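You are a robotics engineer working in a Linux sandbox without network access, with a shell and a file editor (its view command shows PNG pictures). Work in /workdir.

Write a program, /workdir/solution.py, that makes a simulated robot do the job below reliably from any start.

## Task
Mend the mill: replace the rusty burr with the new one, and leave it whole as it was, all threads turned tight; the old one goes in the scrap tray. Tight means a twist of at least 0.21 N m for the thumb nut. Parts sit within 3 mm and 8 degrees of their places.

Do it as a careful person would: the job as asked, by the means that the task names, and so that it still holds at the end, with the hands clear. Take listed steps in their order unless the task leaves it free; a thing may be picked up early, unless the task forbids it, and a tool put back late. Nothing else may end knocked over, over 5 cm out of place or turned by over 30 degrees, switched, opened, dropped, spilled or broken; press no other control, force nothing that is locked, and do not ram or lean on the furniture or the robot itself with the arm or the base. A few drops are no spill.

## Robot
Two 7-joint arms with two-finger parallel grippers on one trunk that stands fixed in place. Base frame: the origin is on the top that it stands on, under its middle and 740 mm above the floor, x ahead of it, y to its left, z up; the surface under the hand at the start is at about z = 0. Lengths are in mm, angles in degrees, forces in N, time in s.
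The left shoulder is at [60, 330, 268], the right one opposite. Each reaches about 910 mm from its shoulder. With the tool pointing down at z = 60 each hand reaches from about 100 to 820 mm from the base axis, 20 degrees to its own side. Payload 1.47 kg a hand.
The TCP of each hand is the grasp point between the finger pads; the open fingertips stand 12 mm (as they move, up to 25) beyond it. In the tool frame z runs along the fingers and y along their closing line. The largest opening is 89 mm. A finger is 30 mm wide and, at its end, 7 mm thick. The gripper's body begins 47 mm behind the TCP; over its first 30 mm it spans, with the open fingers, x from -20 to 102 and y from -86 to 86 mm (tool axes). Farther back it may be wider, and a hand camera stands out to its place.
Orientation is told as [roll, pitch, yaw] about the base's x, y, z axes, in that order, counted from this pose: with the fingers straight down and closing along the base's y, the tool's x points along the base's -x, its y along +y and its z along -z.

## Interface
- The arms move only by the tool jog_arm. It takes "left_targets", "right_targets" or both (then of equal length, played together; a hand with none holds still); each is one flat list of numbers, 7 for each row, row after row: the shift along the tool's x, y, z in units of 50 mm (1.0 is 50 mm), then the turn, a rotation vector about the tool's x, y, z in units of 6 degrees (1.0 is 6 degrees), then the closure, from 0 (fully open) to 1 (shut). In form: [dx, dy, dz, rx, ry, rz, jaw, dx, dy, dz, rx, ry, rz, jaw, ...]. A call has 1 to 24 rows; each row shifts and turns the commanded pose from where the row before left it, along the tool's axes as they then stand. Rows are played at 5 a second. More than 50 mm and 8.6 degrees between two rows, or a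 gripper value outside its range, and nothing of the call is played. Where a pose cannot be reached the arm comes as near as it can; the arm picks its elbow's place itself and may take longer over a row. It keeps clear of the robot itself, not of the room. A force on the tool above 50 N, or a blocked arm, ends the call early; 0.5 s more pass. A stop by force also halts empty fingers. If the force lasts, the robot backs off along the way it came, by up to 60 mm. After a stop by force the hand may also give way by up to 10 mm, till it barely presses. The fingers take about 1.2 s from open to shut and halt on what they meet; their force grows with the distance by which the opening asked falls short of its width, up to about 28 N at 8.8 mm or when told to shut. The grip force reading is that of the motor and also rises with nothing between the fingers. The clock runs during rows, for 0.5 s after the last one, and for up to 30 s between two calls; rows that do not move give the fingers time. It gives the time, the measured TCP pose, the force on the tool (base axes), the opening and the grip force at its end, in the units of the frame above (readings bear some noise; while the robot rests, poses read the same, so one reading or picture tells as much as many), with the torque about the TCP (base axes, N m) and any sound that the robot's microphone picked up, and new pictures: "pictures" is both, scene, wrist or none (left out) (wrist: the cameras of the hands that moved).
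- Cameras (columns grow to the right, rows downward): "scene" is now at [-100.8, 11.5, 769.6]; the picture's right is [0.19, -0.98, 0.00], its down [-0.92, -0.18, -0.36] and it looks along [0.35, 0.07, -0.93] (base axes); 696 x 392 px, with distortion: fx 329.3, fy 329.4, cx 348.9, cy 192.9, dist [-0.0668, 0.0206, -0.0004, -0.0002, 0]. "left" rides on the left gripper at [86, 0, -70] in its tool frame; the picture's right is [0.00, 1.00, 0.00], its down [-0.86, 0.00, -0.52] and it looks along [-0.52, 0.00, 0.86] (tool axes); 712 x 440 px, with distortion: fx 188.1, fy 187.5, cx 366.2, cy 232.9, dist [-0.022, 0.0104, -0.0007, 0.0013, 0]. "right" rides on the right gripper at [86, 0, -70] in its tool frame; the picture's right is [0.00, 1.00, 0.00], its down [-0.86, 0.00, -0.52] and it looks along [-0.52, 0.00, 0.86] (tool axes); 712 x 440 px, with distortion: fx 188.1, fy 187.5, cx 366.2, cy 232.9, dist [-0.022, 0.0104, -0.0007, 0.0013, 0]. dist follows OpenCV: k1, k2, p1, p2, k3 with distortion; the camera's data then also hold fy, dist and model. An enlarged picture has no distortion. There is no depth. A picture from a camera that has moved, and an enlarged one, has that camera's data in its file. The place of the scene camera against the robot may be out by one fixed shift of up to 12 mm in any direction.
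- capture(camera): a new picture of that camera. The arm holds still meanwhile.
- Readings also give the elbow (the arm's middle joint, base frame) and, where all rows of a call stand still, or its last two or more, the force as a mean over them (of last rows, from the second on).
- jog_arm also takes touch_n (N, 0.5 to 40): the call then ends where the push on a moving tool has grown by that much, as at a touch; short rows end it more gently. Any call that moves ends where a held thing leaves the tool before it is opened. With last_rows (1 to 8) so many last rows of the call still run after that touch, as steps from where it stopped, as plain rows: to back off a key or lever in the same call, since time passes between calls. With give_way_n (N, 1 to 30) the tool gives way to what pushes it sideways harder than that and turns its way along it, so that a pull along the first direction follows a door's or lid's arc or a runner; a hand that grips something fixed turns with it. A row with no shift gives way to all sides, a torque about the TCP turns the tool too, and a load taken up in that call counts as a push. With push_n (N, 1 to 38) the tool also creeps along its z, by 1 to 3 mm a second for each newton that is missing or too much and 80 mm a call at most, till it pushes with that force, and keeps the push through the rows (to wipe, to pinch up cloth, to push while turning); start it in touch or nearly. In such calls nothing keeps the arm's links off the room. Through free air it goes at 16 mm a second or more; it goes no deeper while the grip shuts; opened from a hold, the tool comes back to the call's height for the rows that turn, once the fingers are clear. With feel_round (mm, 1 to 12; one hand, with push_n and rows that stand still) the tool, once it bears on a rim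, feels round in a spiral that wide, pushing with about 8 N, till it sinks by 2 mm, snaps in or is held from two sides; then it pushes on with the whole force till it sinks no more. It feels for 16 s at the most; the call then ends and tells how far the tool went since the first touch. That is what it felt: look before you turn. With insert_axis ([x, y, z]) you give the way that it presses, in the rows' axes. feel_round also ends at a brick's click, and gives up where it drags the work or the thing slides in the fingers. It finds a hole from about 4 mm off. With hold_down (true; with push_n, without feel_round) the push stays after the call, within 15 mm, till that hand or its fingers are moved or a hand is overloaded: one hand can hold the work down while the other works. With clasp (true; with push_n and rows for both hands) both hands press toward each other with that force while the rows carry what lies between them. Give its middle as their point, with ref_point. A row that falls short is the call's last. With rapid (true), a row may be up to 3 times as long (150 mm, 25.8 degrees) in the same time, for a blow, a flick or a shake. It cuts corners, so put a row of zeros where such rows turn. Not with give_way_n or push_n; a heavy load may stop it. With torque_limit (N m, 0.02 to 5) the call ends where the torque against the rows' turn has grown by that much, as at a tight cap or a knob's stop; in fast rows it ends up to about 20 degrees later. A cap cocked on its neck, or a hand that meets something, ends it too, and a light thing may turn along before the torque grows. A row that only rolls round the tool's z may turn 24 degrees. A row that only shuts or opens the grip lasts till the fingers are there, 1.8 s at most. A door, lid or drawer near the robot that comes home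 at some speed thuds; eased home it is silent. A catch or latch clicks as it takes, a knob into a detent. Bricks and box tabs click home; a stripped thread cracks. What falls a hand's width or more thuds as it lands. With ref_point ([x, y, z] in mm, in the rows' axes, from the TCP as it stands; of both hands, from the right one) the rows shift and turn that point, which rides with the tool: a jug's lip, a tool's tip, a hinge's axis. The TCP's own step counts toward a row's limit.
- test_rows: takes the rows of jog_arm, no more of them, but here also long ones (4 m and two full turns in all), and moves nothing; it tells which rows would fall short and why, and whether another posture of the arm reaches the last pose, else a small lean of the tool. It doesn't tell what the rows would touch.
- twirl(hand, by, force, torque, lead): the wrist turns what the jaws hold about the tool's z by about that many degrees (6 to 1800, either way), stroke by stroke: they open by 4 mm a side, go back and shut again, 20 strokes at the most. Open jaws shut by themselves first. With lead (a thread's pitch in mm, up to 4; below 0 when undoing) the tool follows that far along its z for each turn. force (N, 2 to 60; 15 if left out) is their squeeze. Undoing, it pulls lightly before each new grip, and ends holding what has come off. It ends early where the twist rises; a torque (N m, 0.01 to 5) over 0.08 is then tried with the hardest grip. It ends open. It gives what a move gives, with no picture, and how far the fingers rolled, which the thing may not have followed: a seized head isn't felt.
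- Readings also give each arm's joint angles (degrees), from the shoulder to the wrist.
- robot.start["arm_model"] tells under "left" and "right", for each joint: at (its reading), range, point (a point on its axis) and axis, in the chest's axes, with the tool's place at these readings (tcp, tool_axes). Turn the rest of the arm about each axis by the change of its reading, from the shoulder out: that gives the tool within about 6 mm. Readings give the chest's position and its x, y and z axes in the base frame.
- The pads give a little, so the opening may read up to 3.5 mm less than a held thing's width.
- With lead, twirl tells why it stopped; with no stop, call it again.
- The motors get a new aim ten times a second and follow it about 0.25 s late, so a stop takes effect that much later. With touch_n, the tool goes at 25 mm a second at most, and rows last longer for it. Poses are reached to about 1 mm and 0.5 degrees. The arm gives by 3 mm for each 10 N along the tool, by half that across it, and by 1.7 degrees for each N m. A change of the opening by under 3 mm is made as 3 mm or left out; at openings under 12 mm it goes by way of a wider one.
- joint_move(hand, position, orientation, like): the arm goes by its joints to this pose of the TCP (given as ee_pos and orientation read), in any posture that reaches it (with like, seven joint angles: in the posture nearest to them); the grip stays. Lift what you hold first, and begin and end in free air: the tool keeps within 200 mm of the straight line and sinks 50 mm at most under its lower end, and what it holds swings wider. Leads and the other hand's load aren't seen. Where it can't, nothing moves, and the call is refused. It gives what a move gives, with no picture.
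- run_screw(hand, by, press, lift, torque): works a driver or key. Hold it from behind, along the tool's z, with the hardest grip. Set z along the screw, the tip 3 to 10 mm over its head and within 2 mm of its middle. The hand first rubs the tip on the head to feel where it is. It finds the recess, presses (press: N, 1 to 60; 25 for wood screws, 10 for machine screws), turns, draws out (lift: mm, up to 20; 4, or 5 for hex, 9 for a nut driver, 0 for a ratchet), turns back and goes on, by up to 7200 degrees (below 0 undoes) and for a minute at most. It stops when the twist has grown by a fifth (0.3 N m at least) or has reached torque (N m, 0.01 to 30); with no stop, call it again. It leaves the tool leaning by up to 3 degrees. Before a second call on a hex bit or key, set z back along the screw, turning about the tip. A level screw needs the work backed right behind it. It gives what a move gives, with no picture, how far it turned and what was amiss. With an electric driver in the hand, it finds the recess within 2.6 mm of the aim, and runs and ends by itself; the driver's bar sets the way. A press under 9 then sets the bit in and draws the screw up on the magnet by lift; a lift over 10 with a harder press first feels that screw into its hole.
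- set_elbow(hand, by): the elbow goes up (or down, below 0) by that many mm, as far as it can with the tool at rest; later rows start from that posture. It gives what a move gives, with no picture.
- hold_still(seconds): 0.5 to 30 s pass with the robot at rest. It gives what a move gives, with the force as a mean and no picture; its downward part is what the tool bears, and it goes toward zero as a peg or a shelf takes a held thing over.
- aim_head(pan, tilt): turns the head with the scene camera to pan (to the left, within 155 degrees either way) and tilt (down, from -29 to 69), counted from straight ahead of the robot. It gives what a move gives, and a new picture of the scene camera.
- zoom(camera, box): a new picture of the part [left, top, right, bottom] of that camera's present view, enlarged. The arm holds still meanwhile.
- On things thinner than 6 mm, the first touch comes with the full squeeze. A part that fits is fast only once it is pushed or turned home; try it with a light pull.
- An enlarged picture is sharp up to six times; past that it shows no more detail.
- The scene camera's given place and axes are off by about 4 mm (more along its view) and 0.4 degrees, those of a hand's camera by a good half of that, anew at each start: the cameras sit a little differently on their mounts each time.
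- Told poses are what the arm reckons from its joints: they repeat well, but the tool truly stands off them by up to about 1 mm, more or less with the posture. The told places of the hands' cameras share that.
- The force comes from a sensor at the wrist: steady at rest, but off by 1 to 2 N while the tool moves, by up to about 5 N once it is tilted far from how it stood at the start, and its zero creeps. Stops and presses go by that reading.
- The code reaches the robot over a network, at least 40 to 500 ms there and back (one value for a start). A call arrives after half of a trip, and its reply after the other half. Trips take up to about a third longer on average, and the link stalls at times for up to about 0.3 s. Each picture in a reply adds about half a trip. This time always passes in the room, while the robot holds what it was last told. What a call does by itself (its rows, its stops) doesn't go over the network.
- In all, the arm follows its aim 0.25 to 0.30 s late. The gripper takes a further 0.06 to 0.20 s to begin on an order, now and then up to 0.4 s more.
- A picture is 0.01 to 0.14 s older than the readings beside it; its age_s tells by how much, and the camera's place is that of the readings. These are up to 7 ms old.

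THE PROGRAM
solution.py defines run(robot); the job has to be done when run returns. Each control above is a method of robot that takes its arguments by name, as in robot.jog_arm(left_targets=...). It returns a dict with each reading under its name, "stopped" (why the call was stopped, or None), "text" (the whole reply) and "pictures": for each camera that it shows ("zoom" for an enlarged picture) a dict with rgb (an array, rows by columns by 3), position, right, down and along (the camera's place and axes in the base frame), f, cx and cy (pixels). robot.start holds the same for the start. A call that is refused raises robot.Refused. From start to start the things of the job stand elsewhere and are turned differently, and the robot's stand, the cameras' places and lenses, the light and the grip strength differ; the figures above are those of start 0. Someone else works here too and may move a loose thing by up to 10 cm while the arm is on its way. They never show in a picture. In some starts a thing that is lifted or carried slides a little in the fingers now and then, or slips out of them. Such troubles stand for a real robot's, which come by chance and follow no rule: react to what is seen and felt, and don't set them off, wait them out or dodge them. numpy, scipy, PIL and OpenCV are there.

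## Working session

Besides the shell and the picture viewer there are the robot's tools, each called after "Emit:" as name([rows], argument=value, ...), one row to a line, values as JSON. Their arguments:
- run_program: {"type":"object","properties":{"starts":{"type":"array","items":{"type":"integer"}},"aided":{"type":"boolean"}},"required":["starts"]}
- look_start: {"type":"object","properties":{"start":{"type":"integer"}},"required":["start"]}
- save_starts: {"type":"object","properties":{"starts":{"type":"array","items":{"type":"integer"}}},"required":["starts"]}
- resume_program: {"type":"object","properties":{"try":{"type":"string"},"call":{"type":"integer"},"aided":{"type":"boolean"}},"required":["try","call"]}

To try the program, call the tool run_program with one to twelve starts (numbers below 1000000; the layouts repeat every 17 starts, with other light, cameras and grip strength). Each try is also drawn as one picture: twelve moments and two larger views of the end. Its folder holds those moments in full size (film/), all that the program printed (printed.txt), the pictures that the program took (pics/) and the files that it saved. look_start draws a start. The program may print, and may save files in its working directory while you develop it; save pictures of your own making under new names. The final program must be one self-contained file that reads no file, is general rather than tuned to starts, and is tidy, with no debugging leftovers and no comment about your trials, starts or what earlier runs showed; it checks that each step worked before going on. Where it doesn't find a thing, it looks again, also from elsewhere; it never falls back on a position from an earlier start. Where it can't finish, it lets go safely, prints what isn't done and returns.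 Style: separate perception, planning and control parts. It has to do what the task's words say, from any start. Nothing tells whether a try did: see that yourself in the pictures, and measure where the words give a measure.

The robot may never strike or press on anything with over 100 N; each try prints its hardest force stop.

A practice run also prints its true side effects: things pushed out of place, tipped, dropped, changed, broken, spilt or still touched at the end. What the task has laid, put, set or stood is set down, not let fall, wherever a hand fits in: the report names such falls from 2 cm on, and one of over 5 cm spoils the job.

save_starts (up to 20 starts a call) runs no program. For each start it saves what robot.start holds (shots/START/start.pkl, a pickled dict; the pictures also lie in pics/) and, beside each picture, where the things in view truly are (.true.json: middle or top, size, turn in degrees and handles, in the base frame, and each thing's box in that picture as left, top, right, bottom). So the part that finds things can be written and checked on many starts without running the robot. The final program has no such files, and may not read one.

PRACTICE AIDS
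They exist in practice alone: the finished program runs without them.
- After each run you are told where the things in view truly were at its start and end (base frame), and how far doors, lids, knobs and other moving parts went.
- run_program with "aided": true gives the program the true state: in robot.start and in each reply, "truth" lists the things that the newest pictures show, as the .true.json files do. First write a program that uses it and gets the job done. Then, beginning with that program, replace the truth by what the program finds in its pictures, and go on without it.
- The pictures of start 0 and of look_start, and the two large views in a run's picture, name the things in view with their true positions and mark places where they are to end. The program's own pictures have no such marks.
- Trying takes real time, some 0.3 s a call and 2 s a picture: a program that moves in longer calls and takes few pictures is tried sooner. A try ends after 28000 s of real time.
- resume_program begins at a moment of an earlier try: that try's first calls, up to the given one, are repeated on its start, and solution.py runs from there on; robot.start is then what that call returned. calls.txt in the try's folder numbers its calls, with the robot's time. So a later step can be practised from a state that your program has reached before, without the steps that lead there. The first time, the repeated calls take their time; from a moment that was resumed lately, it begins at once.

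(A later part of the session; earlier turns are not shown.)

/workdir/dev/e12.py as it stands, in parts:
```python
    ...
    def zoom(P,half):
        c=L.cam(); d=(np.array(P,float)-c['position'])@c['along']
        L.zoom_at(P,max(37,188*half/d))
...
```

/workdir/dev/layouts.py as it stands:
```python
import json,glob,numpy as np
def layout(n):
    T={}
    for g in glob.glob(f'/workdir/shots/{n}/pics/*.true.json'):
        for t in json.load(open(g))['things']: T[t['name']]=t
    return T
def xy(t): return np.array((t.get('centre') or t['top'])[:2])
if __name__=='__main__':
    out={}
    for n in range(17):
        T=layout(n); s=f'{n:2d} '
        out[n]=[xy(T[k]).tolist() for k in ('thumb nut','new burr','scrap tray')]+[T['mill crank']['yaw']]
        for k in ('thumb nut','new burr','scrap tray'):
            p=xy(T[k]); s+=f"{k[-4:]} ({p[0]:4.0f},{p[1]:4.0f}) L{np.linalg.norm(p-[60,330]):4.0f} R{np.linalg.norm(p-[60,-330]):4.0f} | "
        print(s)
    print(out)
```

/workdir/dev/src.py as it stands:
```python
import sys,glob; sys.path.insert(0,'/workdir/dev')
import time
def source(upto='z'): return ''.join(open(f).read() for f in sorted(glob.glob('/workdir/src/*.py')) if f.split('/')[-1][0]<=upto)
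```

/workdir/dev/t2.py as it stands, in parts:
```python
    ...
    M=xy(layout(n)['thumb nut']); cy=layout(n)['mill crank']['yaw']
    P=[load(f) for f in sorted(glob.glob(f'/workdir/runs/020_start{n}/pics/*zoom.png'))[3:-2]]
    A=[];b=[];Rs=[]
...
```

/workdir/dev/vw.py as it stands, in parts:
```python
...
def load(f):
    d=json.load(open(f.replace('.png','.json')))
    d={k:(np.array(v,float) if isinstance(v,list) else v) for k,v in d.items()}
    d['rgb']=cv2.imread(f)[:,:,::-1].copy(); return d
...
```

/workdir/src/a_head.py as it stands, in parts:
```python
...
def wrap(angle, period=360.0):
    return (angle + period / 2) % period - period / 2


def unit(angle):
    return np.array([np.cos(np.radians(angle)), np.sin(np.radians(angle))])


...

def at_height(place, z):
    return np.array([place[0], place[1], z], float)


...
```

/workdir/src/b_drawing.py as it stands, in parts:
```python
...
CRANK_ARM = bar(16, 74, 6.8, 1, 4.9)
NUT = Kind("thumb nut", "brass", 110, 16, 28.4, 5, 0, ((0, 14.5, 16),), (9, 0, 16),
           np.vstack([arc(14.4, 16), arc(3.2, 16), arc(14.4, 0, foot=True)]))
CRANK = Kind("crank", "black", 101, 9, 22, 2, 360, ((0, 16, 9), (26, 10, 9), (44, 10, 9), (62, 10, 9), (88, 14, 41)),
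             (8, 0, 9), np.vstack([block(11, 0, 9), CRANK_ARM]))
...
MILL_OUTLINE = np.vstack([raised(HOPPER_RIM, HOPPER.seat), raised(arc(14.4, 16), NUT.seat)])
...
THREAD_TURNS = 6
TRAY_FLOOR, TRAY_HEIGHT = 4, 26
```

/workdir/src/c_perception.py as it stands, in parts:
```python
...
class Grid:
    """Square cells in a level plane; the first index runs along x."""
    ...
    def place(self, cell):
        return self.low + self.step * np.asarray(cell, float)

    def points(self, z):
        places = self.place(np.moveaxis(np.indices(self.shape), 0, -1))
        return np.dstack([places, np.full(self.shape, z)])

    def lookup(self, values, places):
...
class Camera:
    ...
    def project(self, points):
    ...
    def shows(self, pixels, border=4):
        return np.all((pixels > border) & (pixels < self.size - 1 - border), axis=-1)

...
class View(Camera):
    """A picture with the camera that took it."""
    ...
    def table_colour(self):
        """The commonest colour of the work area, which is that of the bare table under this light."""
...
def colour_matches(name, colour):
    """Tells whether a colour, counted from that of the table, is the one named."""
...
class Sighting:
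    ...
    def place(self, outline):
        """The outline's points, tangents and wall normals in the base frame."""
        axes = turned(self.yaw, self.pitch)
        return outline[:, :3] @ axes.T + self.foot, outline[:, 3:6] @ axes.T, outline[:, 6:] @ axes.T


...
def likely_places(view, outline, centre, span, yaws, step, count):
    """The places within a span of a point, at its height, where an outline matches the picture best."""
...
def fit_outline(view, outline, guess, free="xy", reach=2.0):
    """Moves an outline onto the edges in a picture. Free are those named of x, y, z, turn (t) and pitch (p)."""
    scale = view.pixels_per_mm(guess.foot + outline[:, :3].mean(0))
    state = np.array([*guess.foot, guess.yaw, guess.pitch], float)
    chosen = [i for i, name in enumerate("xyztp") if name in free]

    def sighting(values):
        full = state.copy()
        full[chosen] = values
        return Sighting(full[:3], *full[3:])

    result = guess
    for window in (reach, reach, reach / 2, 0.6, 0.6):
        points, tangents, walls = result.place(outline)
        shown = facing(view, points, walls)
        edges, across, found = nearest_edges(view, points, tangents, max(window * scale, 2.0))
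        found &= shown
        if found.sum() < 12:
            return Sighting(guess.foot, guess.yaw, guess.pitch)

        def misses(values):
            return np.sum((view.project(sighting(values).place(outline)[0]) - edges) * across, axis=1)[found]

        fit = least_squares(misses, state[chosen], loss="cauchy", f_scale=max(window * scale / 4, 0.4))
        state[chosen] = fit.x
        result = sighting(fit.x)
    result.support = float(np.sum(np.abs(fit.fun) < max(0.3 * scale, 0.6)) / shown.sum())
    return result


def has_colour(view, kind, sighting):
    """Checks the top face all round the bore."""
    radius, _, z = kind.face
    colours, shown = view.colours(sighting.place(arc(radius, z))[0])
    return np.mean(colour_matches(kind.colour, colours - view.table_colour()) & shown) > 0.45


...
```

View /workdir/pics/a.png

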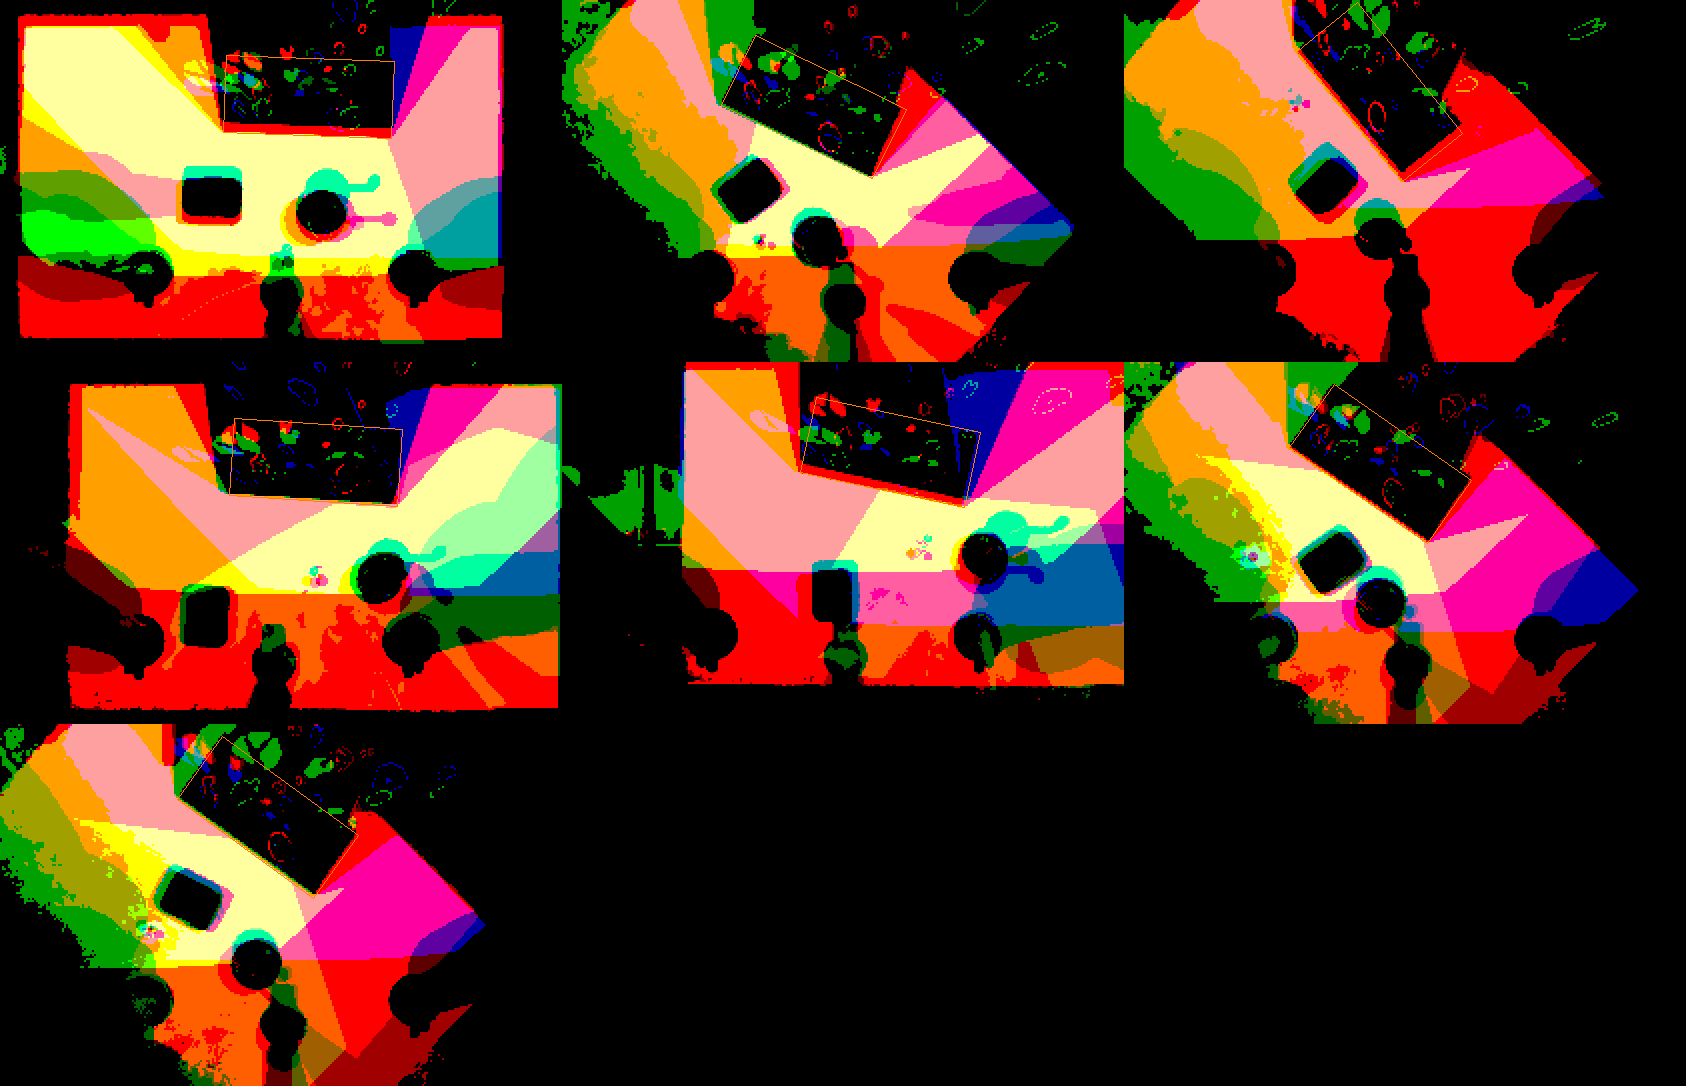

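```bash
cd /workdir; grep -ho "STOP .*" runs/*/printed.txt | sed 's/[0-9.]\+/N/g' | sort | uniq -c | sort -rn | head -20; grep -h "^      \[" runs/*/printed.txt | sed 's/[-0-9.]\+/N/g' | sort | uniq -c | sort -rn | head -20; grep -h "fall short" runs/*/printed.txt | sed 's/[-0-9.]\+/N/g' | cut -c1-420 | sort | uniq -c | sort -rn | head; cat runs/008_start0/printed.txt | cut -c1-220 | head -50
```

```text
      9 STOP stopped in row N (left hand): the force on the tool changed by as much as was asked; the 
      2 STOP stopped in row N (left hand): the torque grew by the amount asked; the commanded pose is n
      2 STOP stopped in row N (left hand): the force on the tool changed by as much as was asked; the c
     34       ["left joints allow a turn about the tool's z of: [N, N]"]
     20       ["right joints allow a turn about the tool's z of: [N, N]"]
      4       ['fingers rolled: N', 'strokes: N']
      1       ['N times; it has an f, cx and cy of its own']
      1       ["left hand out of reach, approached as far as the arm can: row N (row N: the arm would meet the robot's body; short by N mm and N degrees)"]
      2 left hand would fall short: row N, N (row N: the arm is stretched; short by N mm and N degrees; another posture of the arm reaches the last pose)
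      1 left hand would fall short: row N, N (row N: the arm would meet the other arm; short by N mm and N degrees; no clear posture reaches the last pose from here; it does with the tool turned by [N, N, N] degrees about the base axes)
      1 left hand would fall short: row N, N (row N: the arm would meet the other arm; short by N mm and N degrees; no clear posture reaches the last pose from here)
      1 N left hand would fall short: row N, N (row N: joint N, N at its end (N is at the shoulder); short by N mm and N degrees; another posture of the arm reaches the last pose) ['stopped', 'text', 'left hand would fall short', 'truth', 'pictures']
      1 N left hand would fall short: row N (row N: the arm would meet the robot's body; short by N mm and N degrees; no clear posture reaches the last pose from here; it does with the tool turned by [N, N, N] degrees about the base axes) ['stopped', 'text', 'left hand would fall short', 'truth', 'pictures']
      1 N left hand would fall short: row N (row N: joint N, N at its end (N is at the shoulder); short by N mm and N degrees; another posture of the arm reaches the last pose) ['stopped', 'text', 'left hand would fall short', 'truth', 'pictures']
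[285.6] at crank: p [212.0, -100.4, 127.4] o [-0.3, 0.0, -90.0] F [-0.4, 0.1, 0.1] T [-0.02, -0.06, 0.01] w 36.0 g 0.1 
[287.2] grip: p [212.0, -100.3, 127.4] o [-0.3, 0.0, -90.0] F [-0.4, 0.3, 0.1] T [-0.02, -0.06, 0.01] w 22.0 g 27.9 
[288.2] up: p [212.0, -100.1, 129.5] o [-0.3, 0.0, -90.0] F [-0.5, -1.7, -3.7] T [0.0, -0.05, 0.01] w 22.0 g 27.8 
[289.2] up: p [212.9, -100.3, 136.4] o [-0.3, 0.1, -90.0] F [-0.5, 0.0, -1.0] T [0.04, -0.07, 0.01] w 22.0 g 27.7 
[290.6] up: p [212.3, -99.6, 148.2] o [-0.3, 0.1, -90.0] F [-0.5, -0.1, -0.8] T [0.06, -0.06, 0.01] w 22.0 g 27.6 
[291.9] up: p [212.2, -99.7, 162.5] o [-0.3, 0.1, -90.0] F [-0.6, -0.1, -1.0] T [0.06, -0.08, 0.02] w 22.0 g 28.0 
    T mill crank [212.0, -147.0, 151.0] -90.0 11 [120.0, 182.0]
[298.2] set: p [330.3, -99.1, 40.4] o [-0.3, 0.2, -90.0] F [-0.8, -0.1, -1.0] T [0.06, -0.12, 0.02] w 22.0 g 27.9 STOP stopped in row 15 (left hand): the force on the tool changed by as much as was asked; the 
    T mill crank [330.0, -143.0, 21.0] -90.0 0 [0.0, 41.0]
[313.1] at collar: p [211.3, -100.7, 118.5] o [0.1, -0.4, -89.9] F [-0.5, -0.2, -0.2] T [0.02, -0.08, 0.02] w 51.5 g 0.0 
[314.7] grip: p [211.4, -100.6, 118.6] o [0.1, -0.4, -89.9] F [-0.6, -0.3, 0.2] T [0.05, -0.07, 0.02] w 38.0 g 27.6 
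[315.7] up: p [211.1, -100.5, 121.0] o [0.1, -0.4, -89.9] F [-0.6, -0.5, -0.6] T [0.05, -0.12, 0.02] w 38.0 g 27.3 
[316.7] up: p [211.4, -100.4, 125.8] o [0.1, -0.4, -89.9] F [-0.4, -0.2, -0.6] T [0.01, -0.08, 0.02] w 38.0 g 27.2 
[318.3] up: p [211.1, -100.5, 138.5] o [0.1, -0.4, -89.9] F [-0.6, -0.3, -0.7] T [0.04, -0.08, 0.02] w 38.0 g 27.2 
[320.0] up: p [211.7, -100.9, 163.3] o [0.1, 0.0, -89.9] F [-0.5, -0.4, -0.8] T [0.05, -0.07, 0.02] w 38.0 g 27.5 
    T notched collar [212.0, -100.0, 141.0] -89.0 0 [136.0, 146.0]
[327.9] set: p [259.0, 38.6, 27.5] o [0.0, -0.1, -89.9] F [-0.7, -0.3, 0.2] T [-0.02, -0.1, 0.02] w 38.0 g 27.3 STOP stopped in row 21 (left hand): the force on the tool changed by as much as was asked; the 
    T notched collar [259.0, 40.0, 5.0] -89.0 0 [0.0, 10.0]
[341.8] at hopper: p [212.3, -99.3, 107.1] o [0.0, -0.1, -89.9] F [-0.5, -0.1, -0.1] T [0.0, -0.06, 0.02] w 34.0 g 0.1 
[343.3] grip: p [212.3, -99.3, 107.0] o [0.0, -0.1, -90.0] F [-0.7, 0.1, 0.3] T [-0.02, -0.08, 0.01] w 22.0 g 27.7 
[344.2] up: p [212.5, -99.0, 109.6] o [0.0, -0.1, -89.9] F [-0.5, -0.2, -1.5] T [0.02, -0.07, 0.02] w 22.0 g 27.7 
[345.3] up: p [212.3, -99.3, 115.3] o [0.1, -0.2, -89.9] F [-0.6, -0.3, -1.5] T [0.04, -0.08, 0.02] w 22.0 g 28.5 
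[346.7] up: p [212.3, -99.5, 127.3] o [0.0, -0.2, -89.9] F [-0.5, -0.1, -1.4] T [0.0, -0.08, 0.02] w 22.0 g 27.6 
[350.1] up: p [212.2, -99.3, 197.9] o [0.0, -0.1, -89.9] F [-0.4, -0.1, -1.7] T [0.01, -0.05, 0.01] w 22.0 g 28.3 
    T brass hopper [212.0, -100.0, 158.0] -90.0 0 [135.0, 182.0]
[357.9] set: p [150.8, -219.9, 62.9] o [0.1, -0.2, -90.0] F [-1.1, -0.8, 0.1] T [0.03, -0.11, 0.0] w 22.0 g 27.8 STOP stopped in row 21 (left hand): the force on the tool changed by as much as was asked; the 
    T brass hopper [151.0, -221.0, 24.0] -90.0 0 [0.0, 47.0]
[371.9] at bush: p [211.8, -99.5, 93.1] o [0.1, 0.0, -90.0] F [-0.5, -0.4, 0.5] T [0.05, -0.07, 0.02] w 34.5 g 0.1 
[373.5] grip: p [211.8, -99.5, 93.1] o [0.1, 0.0, -90.0] F [-0.5, -0.4, 0.5] T [0.06, -0.06, 0.02] w 18.8 g 28.2 
[374.5] up: p [211.8, -99.2, 96.4] o [0.1, 0.0, -90.0] F [-0.6, -0.3, 0.1] T [0.04, -0.09, 0.02] w 18.8 g 28.7 
[375.5] up: p [211.5, -99.5, 101.4] o [0.1, 0.0, -90.0] F [-0.2, -0.4, 0.0] T [0.06, -0.04, 0.01] w 18.8 g 27.9 
[377.0] up: p [211.8, -99.9, 113.6] o [0.1, 0.0, -90.0] F [-0.2, 0.1, 0.1] T [0.03, -0.07, 0.01] w 18.8 g 27.9 
[379.6] up: p [211.7, -99.9, 163.2] o [0.1, 0.0, -90.0] F [-0.5, -0.4, 0.1] T [0.06, -0.08, 0.01] w 18.8 g 28.1 
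    T brass bush [212.0, -101.0, 143.0] -90.0 0 [136.0, 151.0]
[387.4] set: p [200.0, 40.4, 27.2] o [0.1, 0.0, -90.0] F [-0.3, -0.3, 0.6] T [0.05, -0.07, 0.02] w 18.8 g 27.7 STOP stopped in row 22 (left hand): the force on the tool changed by as much as was asked; the 
    T brass bush [200.0, 40.0, 8.0] -90.0 0 [0.0, 15.0]
[402.0] at rusty: p [211.7, -100.2, 81.4] o [0.1, 0.1, -90.0] F [-0.3, -0.4, 0.5] T [0.05, -0.06, 0.01] w 32.8 g 0.1 
[403.6] grip: p [211.8, -100.2, 81.4] o [0.1, 0.1, -90.0] F [-0.2, -0.2, 0.4] T [0.06, -0.04, 0.02] w 22.0 g 27.8 
[404.6] up: p [211.7, -100.1, 83.8] o [0.1, 0.1, -90.0] F [-0.4, -0.2, -1.3] T [0.02, -0.07, 0.01] w 22.0 g 28.0 
[405.6] up: p [211.8, -100.3, 89.1] o [0.1, 0.1, -90.0] F [-0.6, -0.2, -1.7] T [0.03, -0.09, 0.01] w 22.0 g 27.5 
[407.1] up: p [212.2, -99.6, 101.5] o [0.1, 0.0, -90.0] F [-0.5, -0.3, -1.5] T [0.03, -0.06, 0.01] w 22.0 g 28.2 
[411.3] up: p [212.4, -100.2, 191.2] o [0.1, 0.0, -90.0] F [-0.4, -0.1, -1.4] T [0.01, -0.07, 0.01] w 22.0 g 27.4 
    T rusty burr [212.0, -100.0, 156.0] -90.0 0 [136.0, 176.0]
[419.6] set: p [246.2, 166.9, 59.2] o [0.1, 0.1, -90.0] F [-0.8, -0.2, 0.8] T [0.04, -0.1, -0.01] w 22.0 g 27.5 STOP stopped in row 20 (left hand): the force on the tool changed by as much as was asked; the 
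    T rusty burr [246.0, 167.0, 24.0] -90.0 0 [4.0, 44.0]
```

```bash
cd /workdir; cat runs/009_start0/printed.txt | cut -c1-330 | head -60; cat dev/e7.py; cut -c1-200 runs/011_start0/printed.txt | head -40
```

```text
-90 every row is in reach ['stopped', 'text', 'every row is in reach', 'truth', 'pictures']
0 left hand would fall short: row 2 (row 2: the arm would meet the robot's body; short by 47.0 mm and 0.0 degrees; no clear posture reaches the last pose from here; it does with the tool turned by [-11.0, 11.0, 0.0] degrees about the base axes) ['stopped', 'text', 'left hand would fall short', 'truth', 'pictures']
-45 every row is in reach ['stopped', 'text', 'every row is in reach', 'truth', 'pictures']
-135 left hand would fall short: row 2 (row 2: joint 2, 7 at its end (1 is at the shoulder); short by 32.0 mm and 0.0 degrees; another posture of the arm reaches the last pose) ['stopped', 'text', 'left hand would fall short', 'truth', 'pictures']
180 left hand would fall short: row 1, 2 (row 1: joint 2, 7 at its end (1 is at the shoulder); short by 78.0 mm and 51.0 degrees; another posture of the arm reaches the last pose) ['stopped', 'text', 'left hand would fall short', 'truth', 'pictures']
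[436.1] at burr: p [105.5, -13.9, 101.0] o [-0.1, 0.3, 0.0] F [-0.5, -0.4, 0.5] T [0.07, -0.07, 0.01] w 34.5 g 0.1 
      ["left hand out of reach, approached as far as the arm can: row 1 (row 1: the arm would meet the robot's body; short by 6.0 mm and 0.0 degrees)"]
[437.7] grip: p [104.4, -14.1, 100.8] o [-0.1, 0.3, 0.0] F [-0.8, -0.5, 0.4] T [0.08, -0.13, 0.01] w 0.0 g 23.3 
    T new burr [105.0, -14.0, 20.0] -28.0 0 [0.0, 40.0]
    T rusty burr [246.0, 167.0, 24.0] -90.0 0 [4.0, 44.0]
[447.8] down: p [212.2, -100.3, 146.5] o [0.0, 0.3, -89.9] F [-1.1, 0.7, 2.5] T [0.09, -0.08, 0.01] w 0.0 g 22.5 STOP stopped in row 23 (left hand): the force on the tool changed by as much as was asked; the 
    T new burr [105.0, -14.0, 20.0] -28.0 0 [0.0, 40.0]
    T rusty burr [246.0, 167.0, 24.0] -90.0 0 [4.0, 44.0]
    T new burr [105.0, -14.0, 20.0] -28.0 0 [0.0, 40.0]
    T rusty burr [246.0, 167.0, 24.0] -90.0 0 [4.0, 44.0]
[457.4] at bush: p [199.6, 39.6, 26.5] o [-0.3, -0.2, -89.8] F [-0.8, -0.4, 0.3] T [0.06, -0.12, 0.01] w 32.8 g 0.0 
[459.1] grip: p [199.6, 39.6, 26.6] o [-0.3, -0.2, -89.8] F [-0.8, -0.4, 0.5] T [0.06, -0.11, 0.02] w 18.8 g 27.5 
    T brass bush [212.0, -100.0, 136.0] -90.0 0 [129.0, 144.0]
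[466.2] down: p [211.8, -99.9, 88.8] o [-0.3, -0.2, -89.8] F [-0.8, -0.5, 0.1] T [0.08, -0.12, 0.02] w 18.8 g 27.1 
    T brass bush [212.0, -100.0, 70.0] -98.0 0 [63.0, 78.0]
    T brass bush [212.0, -100.0, 34.0] -104.0 0 [26.0, 41.0]
[475.7] at hopper: p [150.8, -221.3, 62.9] o [-0.3, -0.1, -89.8] F [-0.5, -0.5, 0.2] T [0.06, -0.08, 0.02] w 35.5 g 0.0 
[477.3] grip: p [150.9, -221.3, 62.9] o [-0.3, -0.1, -89.8] F [-0.2, -0.4, 0.3] T [0.06, -0.05, 0.01] w 22.0 g 28.0 
    T brass hopper [211.0, -99.0, 151.0] -90.0 0 [128.0, 175.0]
[485.9] down: p [211.9, -100.9, 107.0] o [-0.2, -0.2, -89.8] F [-0.8, -0.5, 1.0] T [0.08, -0.18, 0.02] w 22.0 g 27.7 STOP stopped in row 23 (left hand): the force on the tool changed by as much as was asked; the 
    T brass hopper [212.0, -100.0, 68.0] -90.0 0 [44.0, 91.0]
    T brass hopper [212.0, -100.0, 68.0] -90.0 0 [44.0, 91.0]
[495.2] at collar: p [259.4, 40.9, 26.4] o [0.1, 0.1, -90.4] F [-0.7, -0.7, 0.2] T [0.1, -0.11, 0.02] w 52.5 g 0.1 
[496.8] grip: p [259.3, 40.8, 26.5] o [0.2, 0.0, -90.5] F [-0.5, -0.9, 0.8] T [0.1, -0.1, 0.01] w 38.0 g 27.9 
    T notched collar [211.0, -101.0, 133.0] -89.0 0 [128.0, 138.0]
[503.0] down: p [212.1, -99.5, 117.4] o [0.1, 0.1, -90.5] F [-0.7, -0.4, 0.8] T [0.11, -0.12, 0.02] w 38.0 g 28.2 STOP stopped in row 11 (left hand): the force on the tool changed by as much as was asked; the 
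    T notched collar [212.0, -100.0, 96.0] -89.0 0 [91.0, 101.0]
    T notched collar [212.0, -100.0, 96.0] -89.0 0 [91.0, 101.0]
[512.3] at crank: p [329.6, -97.1, 27.0] o [0.1, 0.1, -89.7] F [-0.7, -0.8, 0.4] T [0.11, -0.1, 0.02] w 36.0 g 0.0 
[513.9] grip: p [329.5, -97.0, 26.9] o [0.1, 0.1, -89.8] F [-0.9, -0.5, 0.3] T [0.09, -0.11, 0.01] w 22.0 g 27.9 
    T mill crank [211.0, -145.0, 148.0] -90.0 0 [128.0, 169.0]
[519.2] down: p [211.5, -99.9, 127.8] o [0.1, -0.1, -89.8] F [-0.1, -0.4, 1.0] T [0.17, -0.07, 0.02] w 22.0 g 27.8 STOP stopped in row 8 (left hand): the force on the tool changed by as much as was asked; the c
    T mill crank [212.0, -145.0, 122.0] -90.0 0 [101.0, 142.0]
    T mill crank [212.0, -148.0, 116.0] -90.0 11 [85.0, 147.0]
def run(robot):
    L=Arm(robot,'left')
    M=[212,-100]
    def roll(deg,per=24,dz=0,**kw):
        n=int(np.ceil(abs(deg)/per))
        return L.play([[0,0,dz/n/50,0,0,deg/n/6,L.jaw]]*n,**kw)
    def tr():
        r=robot.capture(camera='left'); t={t['name']:t for t in r['truth']}
        n=t['thumb nut']; c=t['mill crank']
        print('    nut',n['centre'],n['yaw'],n['tilt'],'crank',c['centre'],c['yaw'],c['tilt'])
        return n
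    L.go([330,0,200],down(0)); L.grip(43); L.goz(50); L.goz(30,step=8); L.grip(0,2); L.show('grip')
    L.goz(165); L.go(M+[165],down(0)); roll(-200); L.show('above',1); tr()
    L.goz(155); L.goz(144.5,step=1.5); L.show('down'); n=tr()
    for k in range(12):
        for j in range(2 if k<7 else 10):
            if k<7: roll(120,dz=0.33,torque_limit=0.15)
            else: roll(24,per=6,dz=0.066,torque_limit=0.12)
            L.show('turn'); n=tr()
            if L.last['stopped']: break
        if L.last['stopped']: break
        L.grip(38); roll(-240); L.grip(0); L.show('regrip')
    L.zoom_at(M+[120],45)
    for k in range(25):
        roll(1.5,per=1.5); L.show('tight'); tr()
        if abs(L.rd('torque')[2])>0.7: break
    L.grip(38); L.zoom_at(M+[120],45); tr()
[530.9] grip: p [330.8, -0.6, 30.2] o [-0.1, -0.1, -0.2] F [-0.5, -0.9, 0.5] T [0.13, -0.07, 0.02] w 28.8 g 28.1 
[536.2] above: p [211.7, -100.3, 165.2] o [0.1, 0.1, -160.3] F [-0.6, -0.8, -0.2] T [0.13, -0.07, 0.02] w 28.8 g 27.7 q [-5.5, 7.7, 77.7, 125.8, -9.5, 52.9, 97.5] 
      ["left joints allow a turn about the tool's z of: [310.0, -80.0]"]
    nut [213.0, -100.0, 143.0] 17.0 0 crank [212.0, -148.0, 116.0] -90.0 11
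[539.2] down: p [210.9, -100.5, 146.3] o [0.0, 0.1, -160.6] F [-4.0, 1.7, 5.1] T [0.19, 0.02, 0.01] w 28.8 g 28.0 
    nut [212.0, -100.0, 124.0] 17.0 0 crank [212.0, -148.0, 116.0] -90.0 11
[541.0] turn: p [212.0, -99.0, 145.7] o [-0.3, -0.5, 79.8] F [-2.3, 7.7, 8.6] T [0.28, -0.05, 0.04] w 28.8 g 27.6 
    nut [212.0, -100.0, 124.0] -103.0 0 crank [212.0, -148.0, 116.0] -90.0 11
[542.7] turn: p [212.6, -100.7, 145.5] o [-0.1, -0.3, -39.9] F [0.4, 1.5, 5.8] T [0.21, -0.12, 0.05] w 28.8 g 27.8 
    nut [212.0, -100.0, 123.0] 137.0 0 crank [212.0, -148.0, 116.0] -90.0 11
[548.6] regrip: p [212.2, -99.8, 143.2] o [0.0, 0.2, -160.1] F [-1.2, 0.7, 0.1] T [0.21, -0.09, 0.02] w 28.8 g 27.7 
[550.2] turn: p [211.9, -100.1, 142.8] o [-0.2, 0.2, 79.8] F [-1.9, -0.2, 0.1] T [0.12, -0.28, -0.01] w 28.8 g 28.2 
    nut [212.0, -100.0, 123.0] 17.0 0 crank [212.0, -147.0, 116.0] -90.0 11
[552.2] turn: p [211.7, -99.8, 142.5] o [0.2, 0.0, -40.6] F [-2.1, 2.2, 0.6] T [0.09, -0.08, 0.04] w 28.8 g 27.9 
    nut [212.0, -100.0, 123.0] -103.0 0 crank [212.0, -147.0, 116.0] -91.0 10
[557.2] regrip: p [212.0, -100.1, 142.7] o [0.0, 0.3, -160.2] F [-0.8, -0.5, 0.1] T [0.19, -0.1, 0.04] w 28.8 g 27.5 
[559.2] turn: p [211.8, -100.2, 142.4] o [-0.3, -0.1, 79.7] F [-1.0, -0.2, 0.6] T [0.22, -0.09, 0.02] w 28.8 g 27.0 
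    nut [212.0, -100.0, 122.0] 137.0 0 crank [212.0, -147.0, 116.0] -90.0 10
[561.0] turn: p [211.9, -100.1, 142.0] o [0.0, -0.1, -40.6] F [-1.6, 3.1, 3.4] T [0.17, -0.05, 0.05] w 28.8 g 27.9 
    nut [212.0, -100.0, 122.0] 16.0 0 crank [212.0, -147.0, 116.0] -91.0 10
[566.9] regrip: p [212.2, -99.9, 141.0] o [0.0, 0.1, -160.1] F [-1.1, -0.1, 0.4] T [0.22, -0.1, 0.03] w 28.8 g 27.3 
[568.5] turn: p [211.8, -100.3, 140.6] o [-0.2, 0.1, 79.7] F [-2.5, -0.3, 0.3] T [0.21, -0.14, 0.05] w 28.8 g 28.6 
    nut [212.0, -100.0, 122.0] -104.0 0 crank [212.0, -147.0, 116.0] -91.0 10
[570.3] turn: p [211.7, -99.9, 140.2] o [0.0, -0.2, -40.6] F [-2.7, 2.8, 0.9] T [0.18, -0.1, 0.05] w 28.8 g 27.5 
    nut [212.0, -100.0, 121.0] 135.0 0 crank [212.0, -147.0, 116.0] -91.0 9
[576.3] regrip: p [211.5, -100.1, 140.5] o [0.0, 0.2, -160.2] F [-2.4, 0.8, 0.4] T [0.18, -0.11, 0.02] w 28.8 g 28.0 
[577.9] turn: p [211.9, -99.6, 140.1] o [-0.3, 0.0, 79.5] F [-3.3, 3.1, 0.9] T [0.14, -0.13, 0.04] w 28.8 g 28.2 
    nut [212.0, -100.0, 121.0] 15.0 0 crank [211.0, -147.0, 117.0] -92.0 8
[579.7] turn: p [212.1, -100.3, 139.5] o [-0.1, -0.2, -40.3] F [-2.7, -0.2, 0.2] T [0.2, -0.09, 0.01] w 28.8 g 27.7 
    nut [212.0, -100.0, 121.0] -105.0 0 crank [211.0, -147.0, 117.0] -92.0 7
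[584.9] regrip: p [212.2, -100.0, 139.1] o [-0.2, 0.3, -160.2] F [-1.2, 0.3, 0.2] T [0.18, -0.11, 0.02] w 28.8 g 28.0 
[586.6] turn: p [211.8, -100.4, 138.9] o [-0.2, 0.1, 79.8] F [-1.4, -0.3, 0.2] T [0.14, -0.1, 0.02] w 28.8 g 28.3 
    nut [212.0, -100.0, 120.0] 135.0 0 crank [211.0, -147.0, 118.0] -92.0 6
[588.3] turn: p [211.6, -99.9, 138.5] o [0.1, -0.2, -40.7] F [-2.4, 3.6, 1.1] T [0.2, -0.01, 0.05] w 28.8 g 27.6 
    nut [212.0, -100.0, 120.0] 14.0 0 crank [210.0, -147.0, 118.0] -92.0 6
[594.2] regrip: p [212.0, -99.9, 138.4] o [0.0, 0.2, -160.1] F [-1.6, 1.2, 0.4] T [0.19, -0.1, 0.03] w 28.8 g 27.7 
[595.9] turn: p [212.0, -100.3, 138.1] o [-0.3, 0.1, 79.7] F [-2.0, 0.7, 0.1] T [0.15, -0.2, -0.02] w 28.8 g 27.6 
    nut [212.0, -100.0, 120.0] -106.0 0 crank [210.0, -146.0, 119.0] -92.0 5
[597.7] turn: p [212.0, -100.2, 137.7] o [0.1, -0.1, -40.5] F [-2.1, 3.6, 0.6] T [0.14, -0.04, 0.04] w 28.8 g 27.7 
    nut [212.0, -100.0, 119.0] 133.0 0 crank [210.0, -146.0, 119.0] -92.0 4
```

```bash
cd /workdir; grep -h "commanded pose" runs/*/calls.txt | head -3 | cut -c1-400; head -5 runs/009_start0/calls.txt | cut -c1-200
cat >> src/c_perception.py <<'E'
def find_mill(view, centre, span):
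    """Finds the whole mill by the hopper's rim and the nut."""
    guesses = likely_places(view, MILL_OUTLINE, at_height(centre, 0), span, [0.0], 1.2, count=5)
    fits = [fit_outline(view, MILL_OUTLINE, guess) for guess in guesses]
    fits = [fit for fit in fits if fit.support > 0.4 and has_colour(view, NUT, Sighting(at_height(fit.foot, NUT.seat), 0))]
    return max(fits, key=lambda fit: fit.support, default=None)


def find_tray(view, centre, span):
    """Finds the tray as a red patch; the support tells how much of its length and width shows."""
    grid = Grid(centre[:2] - span - 80, centre[:2] + span + 80, 2)
    colours, shown = view.colours(grid.points(0.8 * TRAY_HEIGHT))
    red = ndimage.binary_opening(colour_matches("red", colours - view.table_colour()) & shown, iterations=2)
    labels, count = ndimage.label(ndimage.binary_closing(red, iterations=3))
    if not count:
        return None
    patch = grid.place(np.argwhere(labels == 1 + np.argmax(np.bincount(labels.ravel())[1:])))
    middle, sides, angle = cv2.minAreaRect(patch.astype(np.float32))
    shares = np.sort(sides)[::-1] / TRAY_SIZE
    if shares.min() < 0.45 or shares.max() > 1.3:
        return None
    return Sighting(at_height(middle, 0), angle + 90 * (sides[1] > sides[0]), support=shares.min())


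def crank_heading(views, axis, guess=None):
    """Measures which way the crank points on the mill. Its black arm and wooden knob give the first guess."""
    hub = at_height(axis, CRANK.seat)
    if guess is None:
        votes = np.zeros(100)
        for view in views:
            for name, radius, z in (("black", 58, 4), ("black", 68, 4), ("rust", 90, 30), ("rust", 90, 36)):
                colours, shown = view.colours(hub + at_heights(radius * unit(3.6 * np.arange(100)).T, z))
                votes += colour_matches(name, colours - view.table_colour()) & shown
        guess = 3.6 * np.argmax(ndimage.uniform_filter1d(votes, 3, mode="wrap"))
    headings = []
    for view in views:
        fits = [fit_outline(view, CRANK_ARM, Sighting(hub, guess + turn), "t") for turn in np.arange(-9, 10, 3)]
        best = max(fits, key=lambda fit: fit.support)
        if best.support > 0.35:
            headings.append(best.yaw)
    return float(np.median(headings)) if headings else None


def calibrate(sightings, tool_frames):
    """Solves for the spindle's place and the camera's shift on its mount, from looks at several yaws."""
    system = np.vstack([np.hstack([np.eye(3)[:, :2], -axes]) for axes in tool_frames] + [0.02 * np.eye(5)[2:]])
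    seen = np.hstack([sighting.foot for sighting in sightings] + [np.zeros(3)])
    solution = np.linalg.lstsq(system, seen, rcond=None)[0]
    return at_height(solution, 0), solution[2:], float(np.abs(system @ solution - seen).max())


TABLE = Grid((-150, -750), (850, 750), 5)


def bare_table(view):
    """The cells of the table that a picture shows to be bare."""
    colours, shown = view.colours(TABLE.points(0))
    bare = ndimage.binary_opening(colour_matches("table", colours - view.table_colour()) & shown, np.ones((3, 3)))
    labels, _ = ndimage.label(bare)
    return bare & (np.bincount(labels.ravel())[labels] > 500)


E
python3 - <<'E'
s=open('/workdir/src/b_drawing.py').read()
s=s.replace("TRAY_FLOOR, TRAY_HEIGHT = 4, 26","TRAY_SIZE, TRAY_FLOOR, TRAY_HEIGHT = (130, 100), 4, 26")
open('/workdir/src/b_drawing.py','w').write(s)
s=open('/workdir/src/a_head.py').read()
s=s.replace('''def at_height(place, z):
    return np.array([place[0], place[1], z], float)
''','''def at_height(places, z):
    places = np.asarray(places, float)[..., :2]
    return np.concatenate([places, np.full((*places.shape[:-1], 1), z, float)], axis=-1)
''')
open('/workdir/src/a_head.py','w').write(s)
s=open('/workdir/src/c_perception.py').read()
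s=s.replace("at_heights(","at_height(")
s=s.replace('''        places = self.place(np.moveaxis(np.indices(self.shape), 0, -1))
        return np.dstack([places, np.full(self.shape, z)])
''','''        return at_height(self.place(np.moveaxis(np.indices(self.shape), 0, -1)), z)
''')
s=s.replace("max(0.3 * scale, 0.6)","max(0.35 * scale, 0.6)")
open('/workdir/src/c_perception.py','w').write(s)
E
cat > dev/t4.py <<'E'
from src import *
exec(source('c'))
from vw import load
from layouts import layout,xy
np.set_printoptions(precision=1,suppress=True,linewidth=200)
def rep(f,T): return '   none        ' if f is None else f'{f.foot[:2]-T} s{f.support:.2f}'
for n in (0,1,3,5,10,11,13):
    L=layout(n); M=xy(L['thumb nut']); T=xy(L['scrap tray'])
    Z=sorted(glob.glob(f'/workdir/runs/020_start{n}/pics/*zoom.png'))
    for f,c in zip(Z[:3],([270,230],[270,-230],M)):
        v=View(load(f)); t=time.time(); m=find_mill(v,np.array(c,float),260); t=time.time()-t; tr=find_tray(v,np.array(c,float),260)
        print(n,f[-12:],'mill',v.shows(v.project(at_height(M,100))),rep(m,M),f'{t:.1f}s','tray',rep(tr,T),tr and round(wrap(tr.yaw-L['scrap tray']['yaw'],180)))
    V=[View(load(f)) for f in Z[2:-2]]
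    print('   heading',crank_heading(V,at_height(M,0)),L['mill crank']['yaw'])
for n in range(17):
    L=layout(n); M=xy(L['thumb nut']); T=xy(L['scrap tray']); B=xy(L['new burr']); s=f'{n} '
    for f in sorted(glob.glob(f'/workdir/shots/{n}/pics/*.png')):
        v=View(load(f)); c=np.array([280.,0,0]); s+=f"| {f[-9:-4]} m {rep(find_mill(v,c,420),M)} t {rep(find_tray(v,c,420),T)}"
    print(s)
E
cd dev; time python3 t4.py
```

```text
1 2.4 s jog_arm
2 4.5 s jog_arm
3 5.9 s jog_arm
4 8.0 s jog_arm
5 8.0 s zoom
0 005_zoom.png mill False    none         0.2s tray [16.5 -0.3] s1.02 0
0 006_zoom.png mill True [17.  -3.4] s0.61 0.2s tray    none         None
0 011_zoom.png mill True [0.2 0.9] s0.71 0.2s tray [  0.  -21.3] s0.79 0
   heading 269.7092968913887 -90.0
1 005_zoom.png mill True [-4.1  3.6] s0.82 0.2s tray [-4.4  2.9] s1.00 1
1 006_zoom.png mill True    none         0.2s tray    none         None
1 011_zoom.png mill True [-1.3 -0.5] s0.58 0.2s tray    none         None
   heading 224.6066855078567 -135.0
3 005_zoom.png mill True [14.4 -0.8] s0.69 0.2s tray [16.5  0.5] s1.01 1
3 006_zoom.png mill True    none         0.1s tray    none         None
3 011_zoom.png mill True [ 1.7 -1.4] s0.97 0.2s tray [ 3.2 -1.2] s0.99 0
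   heading 226.74658344183632 -135.0
5 005_zoom.png mill False    none         0.2s tray [ 0.  19.9] s0.97 0
5 006_zoom.png mill True [-0.7 10.4] s0.42 0.2s tray    none         None
5 011_zoom.png mill True [-3.4 -1.4] s0.54 0.2s tray    none         None
   heading 268.4503095975452 -90.0
10 005_zoom.png mill False    none         0.2s tray [12. -7.] s1.00 -1
10 006_zoom.png mill True [ 11.6 -13.8] s0.52 0.2s tray [12. -7.] s1.00 -1
10 010_zoom.png mill True [2.5 0.4] s0.92 0.2s tray    none         None
   heading 271.4643995770399 -90.0
11 005_zoom.png mill True [ 0.9 -4.9] s0.73 0.2s tray [ 1.7 -4.6] s1.01 0
11 006_zoom.png mill True    none         0.2s tray    none         None
11 010_zoom.png mill True [-2.3  3.1] s0.97 0.2s tray [-5.8 -1.2] s0.89 0
   heading 223.17350523465416 -135.0
13 005_zoom.png mill True [ 0.1 -2.1] s0.66 0.2s tray [ 1.1 -0.5] s1.04 0
13 006_zoom.png mill True    none         0.1s tray    none         None
13 010_zoom.png mill True [-1.2  2.7] s0.80 0.2s tray [-3.4 -1.8] s0.86 0
   heading 223.38475108294307 -135.0
0 | _left m [0.9 0.3] s0.61 t [ 2. -2.] s0.98| right m [-0.4 -2.2] s0.67 t [-1. -4.] s1.00| scene m [17.6 -1.3] s0.66 t [17.1  1.8] s1.01
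1 | _left m    none         t [2.9 2. ] s1.02| right m    none         t [ 0.9 -4.1] s0.97| scene m [-2.   4.4] s0.72 t [-3.7  1.3] s0.98
2 | _left m [ 5.8 -0.9] s0.73 t [ 8.5 -4.8] s0.92| right m [2.2 0.5] s0.48 t [-0.  -2.8] s1.05| scene m [9.4 4.9] s0.69 t [9.7 8.3] s1.00
3 | _left m    none         t [-1.5  0.5] s1.03| right m    none         t [10. -7.] s0.85| scene m [15.8  0.6] s0.71 t [14.7 -3.1] s0.98
4 | _left m [1.3 0.4] s0.77 t [8.  3.1] s0.89| right m [1.3 0.8] s0.40 t    none        | scene m [17.9 -1.1] s0.72 t [17.2  0.2] s0.99
5 | _left m    none         t    none        | right m    none         t    none        | scene m [ 0.6 11.5] s0.68 t [-2.6 20.7] s1.01
6 | _left m [3.2 0.3] s0.49 t [ 2.6 -2.5] s0.99| right m [ 2.3 -4. ] s0.60 t [ 22.5 -49.5] s0.62| scene m [0.4 1.6] s0.72 t [-1.4  4.1] s0.99
7 | _left m    none         t    none        | right m    none         t    none        | scene m [ 1.4 -2.6] s0.66 t [ 5.5 -0.8] s0.99
8 | _left m    none         t [-1.7 -2. ] s1.01| right m    none         t [-9.7  0.9] s0.78| scene m [4.2 7.1] s0.67 t [2.2 4.4] s0.99
9 | _left m [ 1.2 -1.4] s0.48 t    none        | right m [-1.5  5.1] s0.52 t [ 25. -18.] s0.78| scene m [-3.7 -9. ] s0.46 t [-3.7 -8.7] s0.96
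10 | _left m    none         t    none        | right m [-3.1  1.6] s0.66 t [5. 3.] s0.88| scene m    none         t [11. -7.] s0.96
11 | _left m    none         t [1.4 2.6] s1.04| right m [-4.9 -2.1] s0.66 t [-5.5 -1.7] s1.00| scene m [ 0.1 -3.9] s0.66 t [-3.4 -7.7] s0.97
12 | _left m    none         t    none        | right m [0.5 1.8] s0.63 t [ 3.2 -4.2] s1.03| scene m [6.3 8.9] s0.53 t [ 4.  12.5] s0.98
13 | _left m    none         t [3.8 0.2] s1.03| right m    none         t [-0.4 -1.8] s1.00| scene m [ 0.2 -0.9] s0.65 t [-1.  0.] s1.03
14 | _left m [-0.6 -1.2] s0.65 t [-1.2 -0.8] s0.98| right m [ 2.3 -0.5] s0.56 t    none        | scene m [14.3 -6.3] s0.71 t [11.4 -2.9] s0.99
15 | _left m [4.1 0.4] s0.71 t    none        | right m [-2.9 -0.6] s0.51 t [ 18.5 -11.8] s0.84| scene m [-0.5 11.9] s0.56 t [ 0.4 10. ] s0.97
16 | _left m [ 2.7 10.5] s0.44 t [6. 4.] s0.92| right m [0.2 4.8] s0.52 t    none        | scene m [ 3.6 -3.2] s0.62 t [ 3. -0.] s0.98
real	0m29.940s
user	0m29.435s
sys	0m0.865s
```

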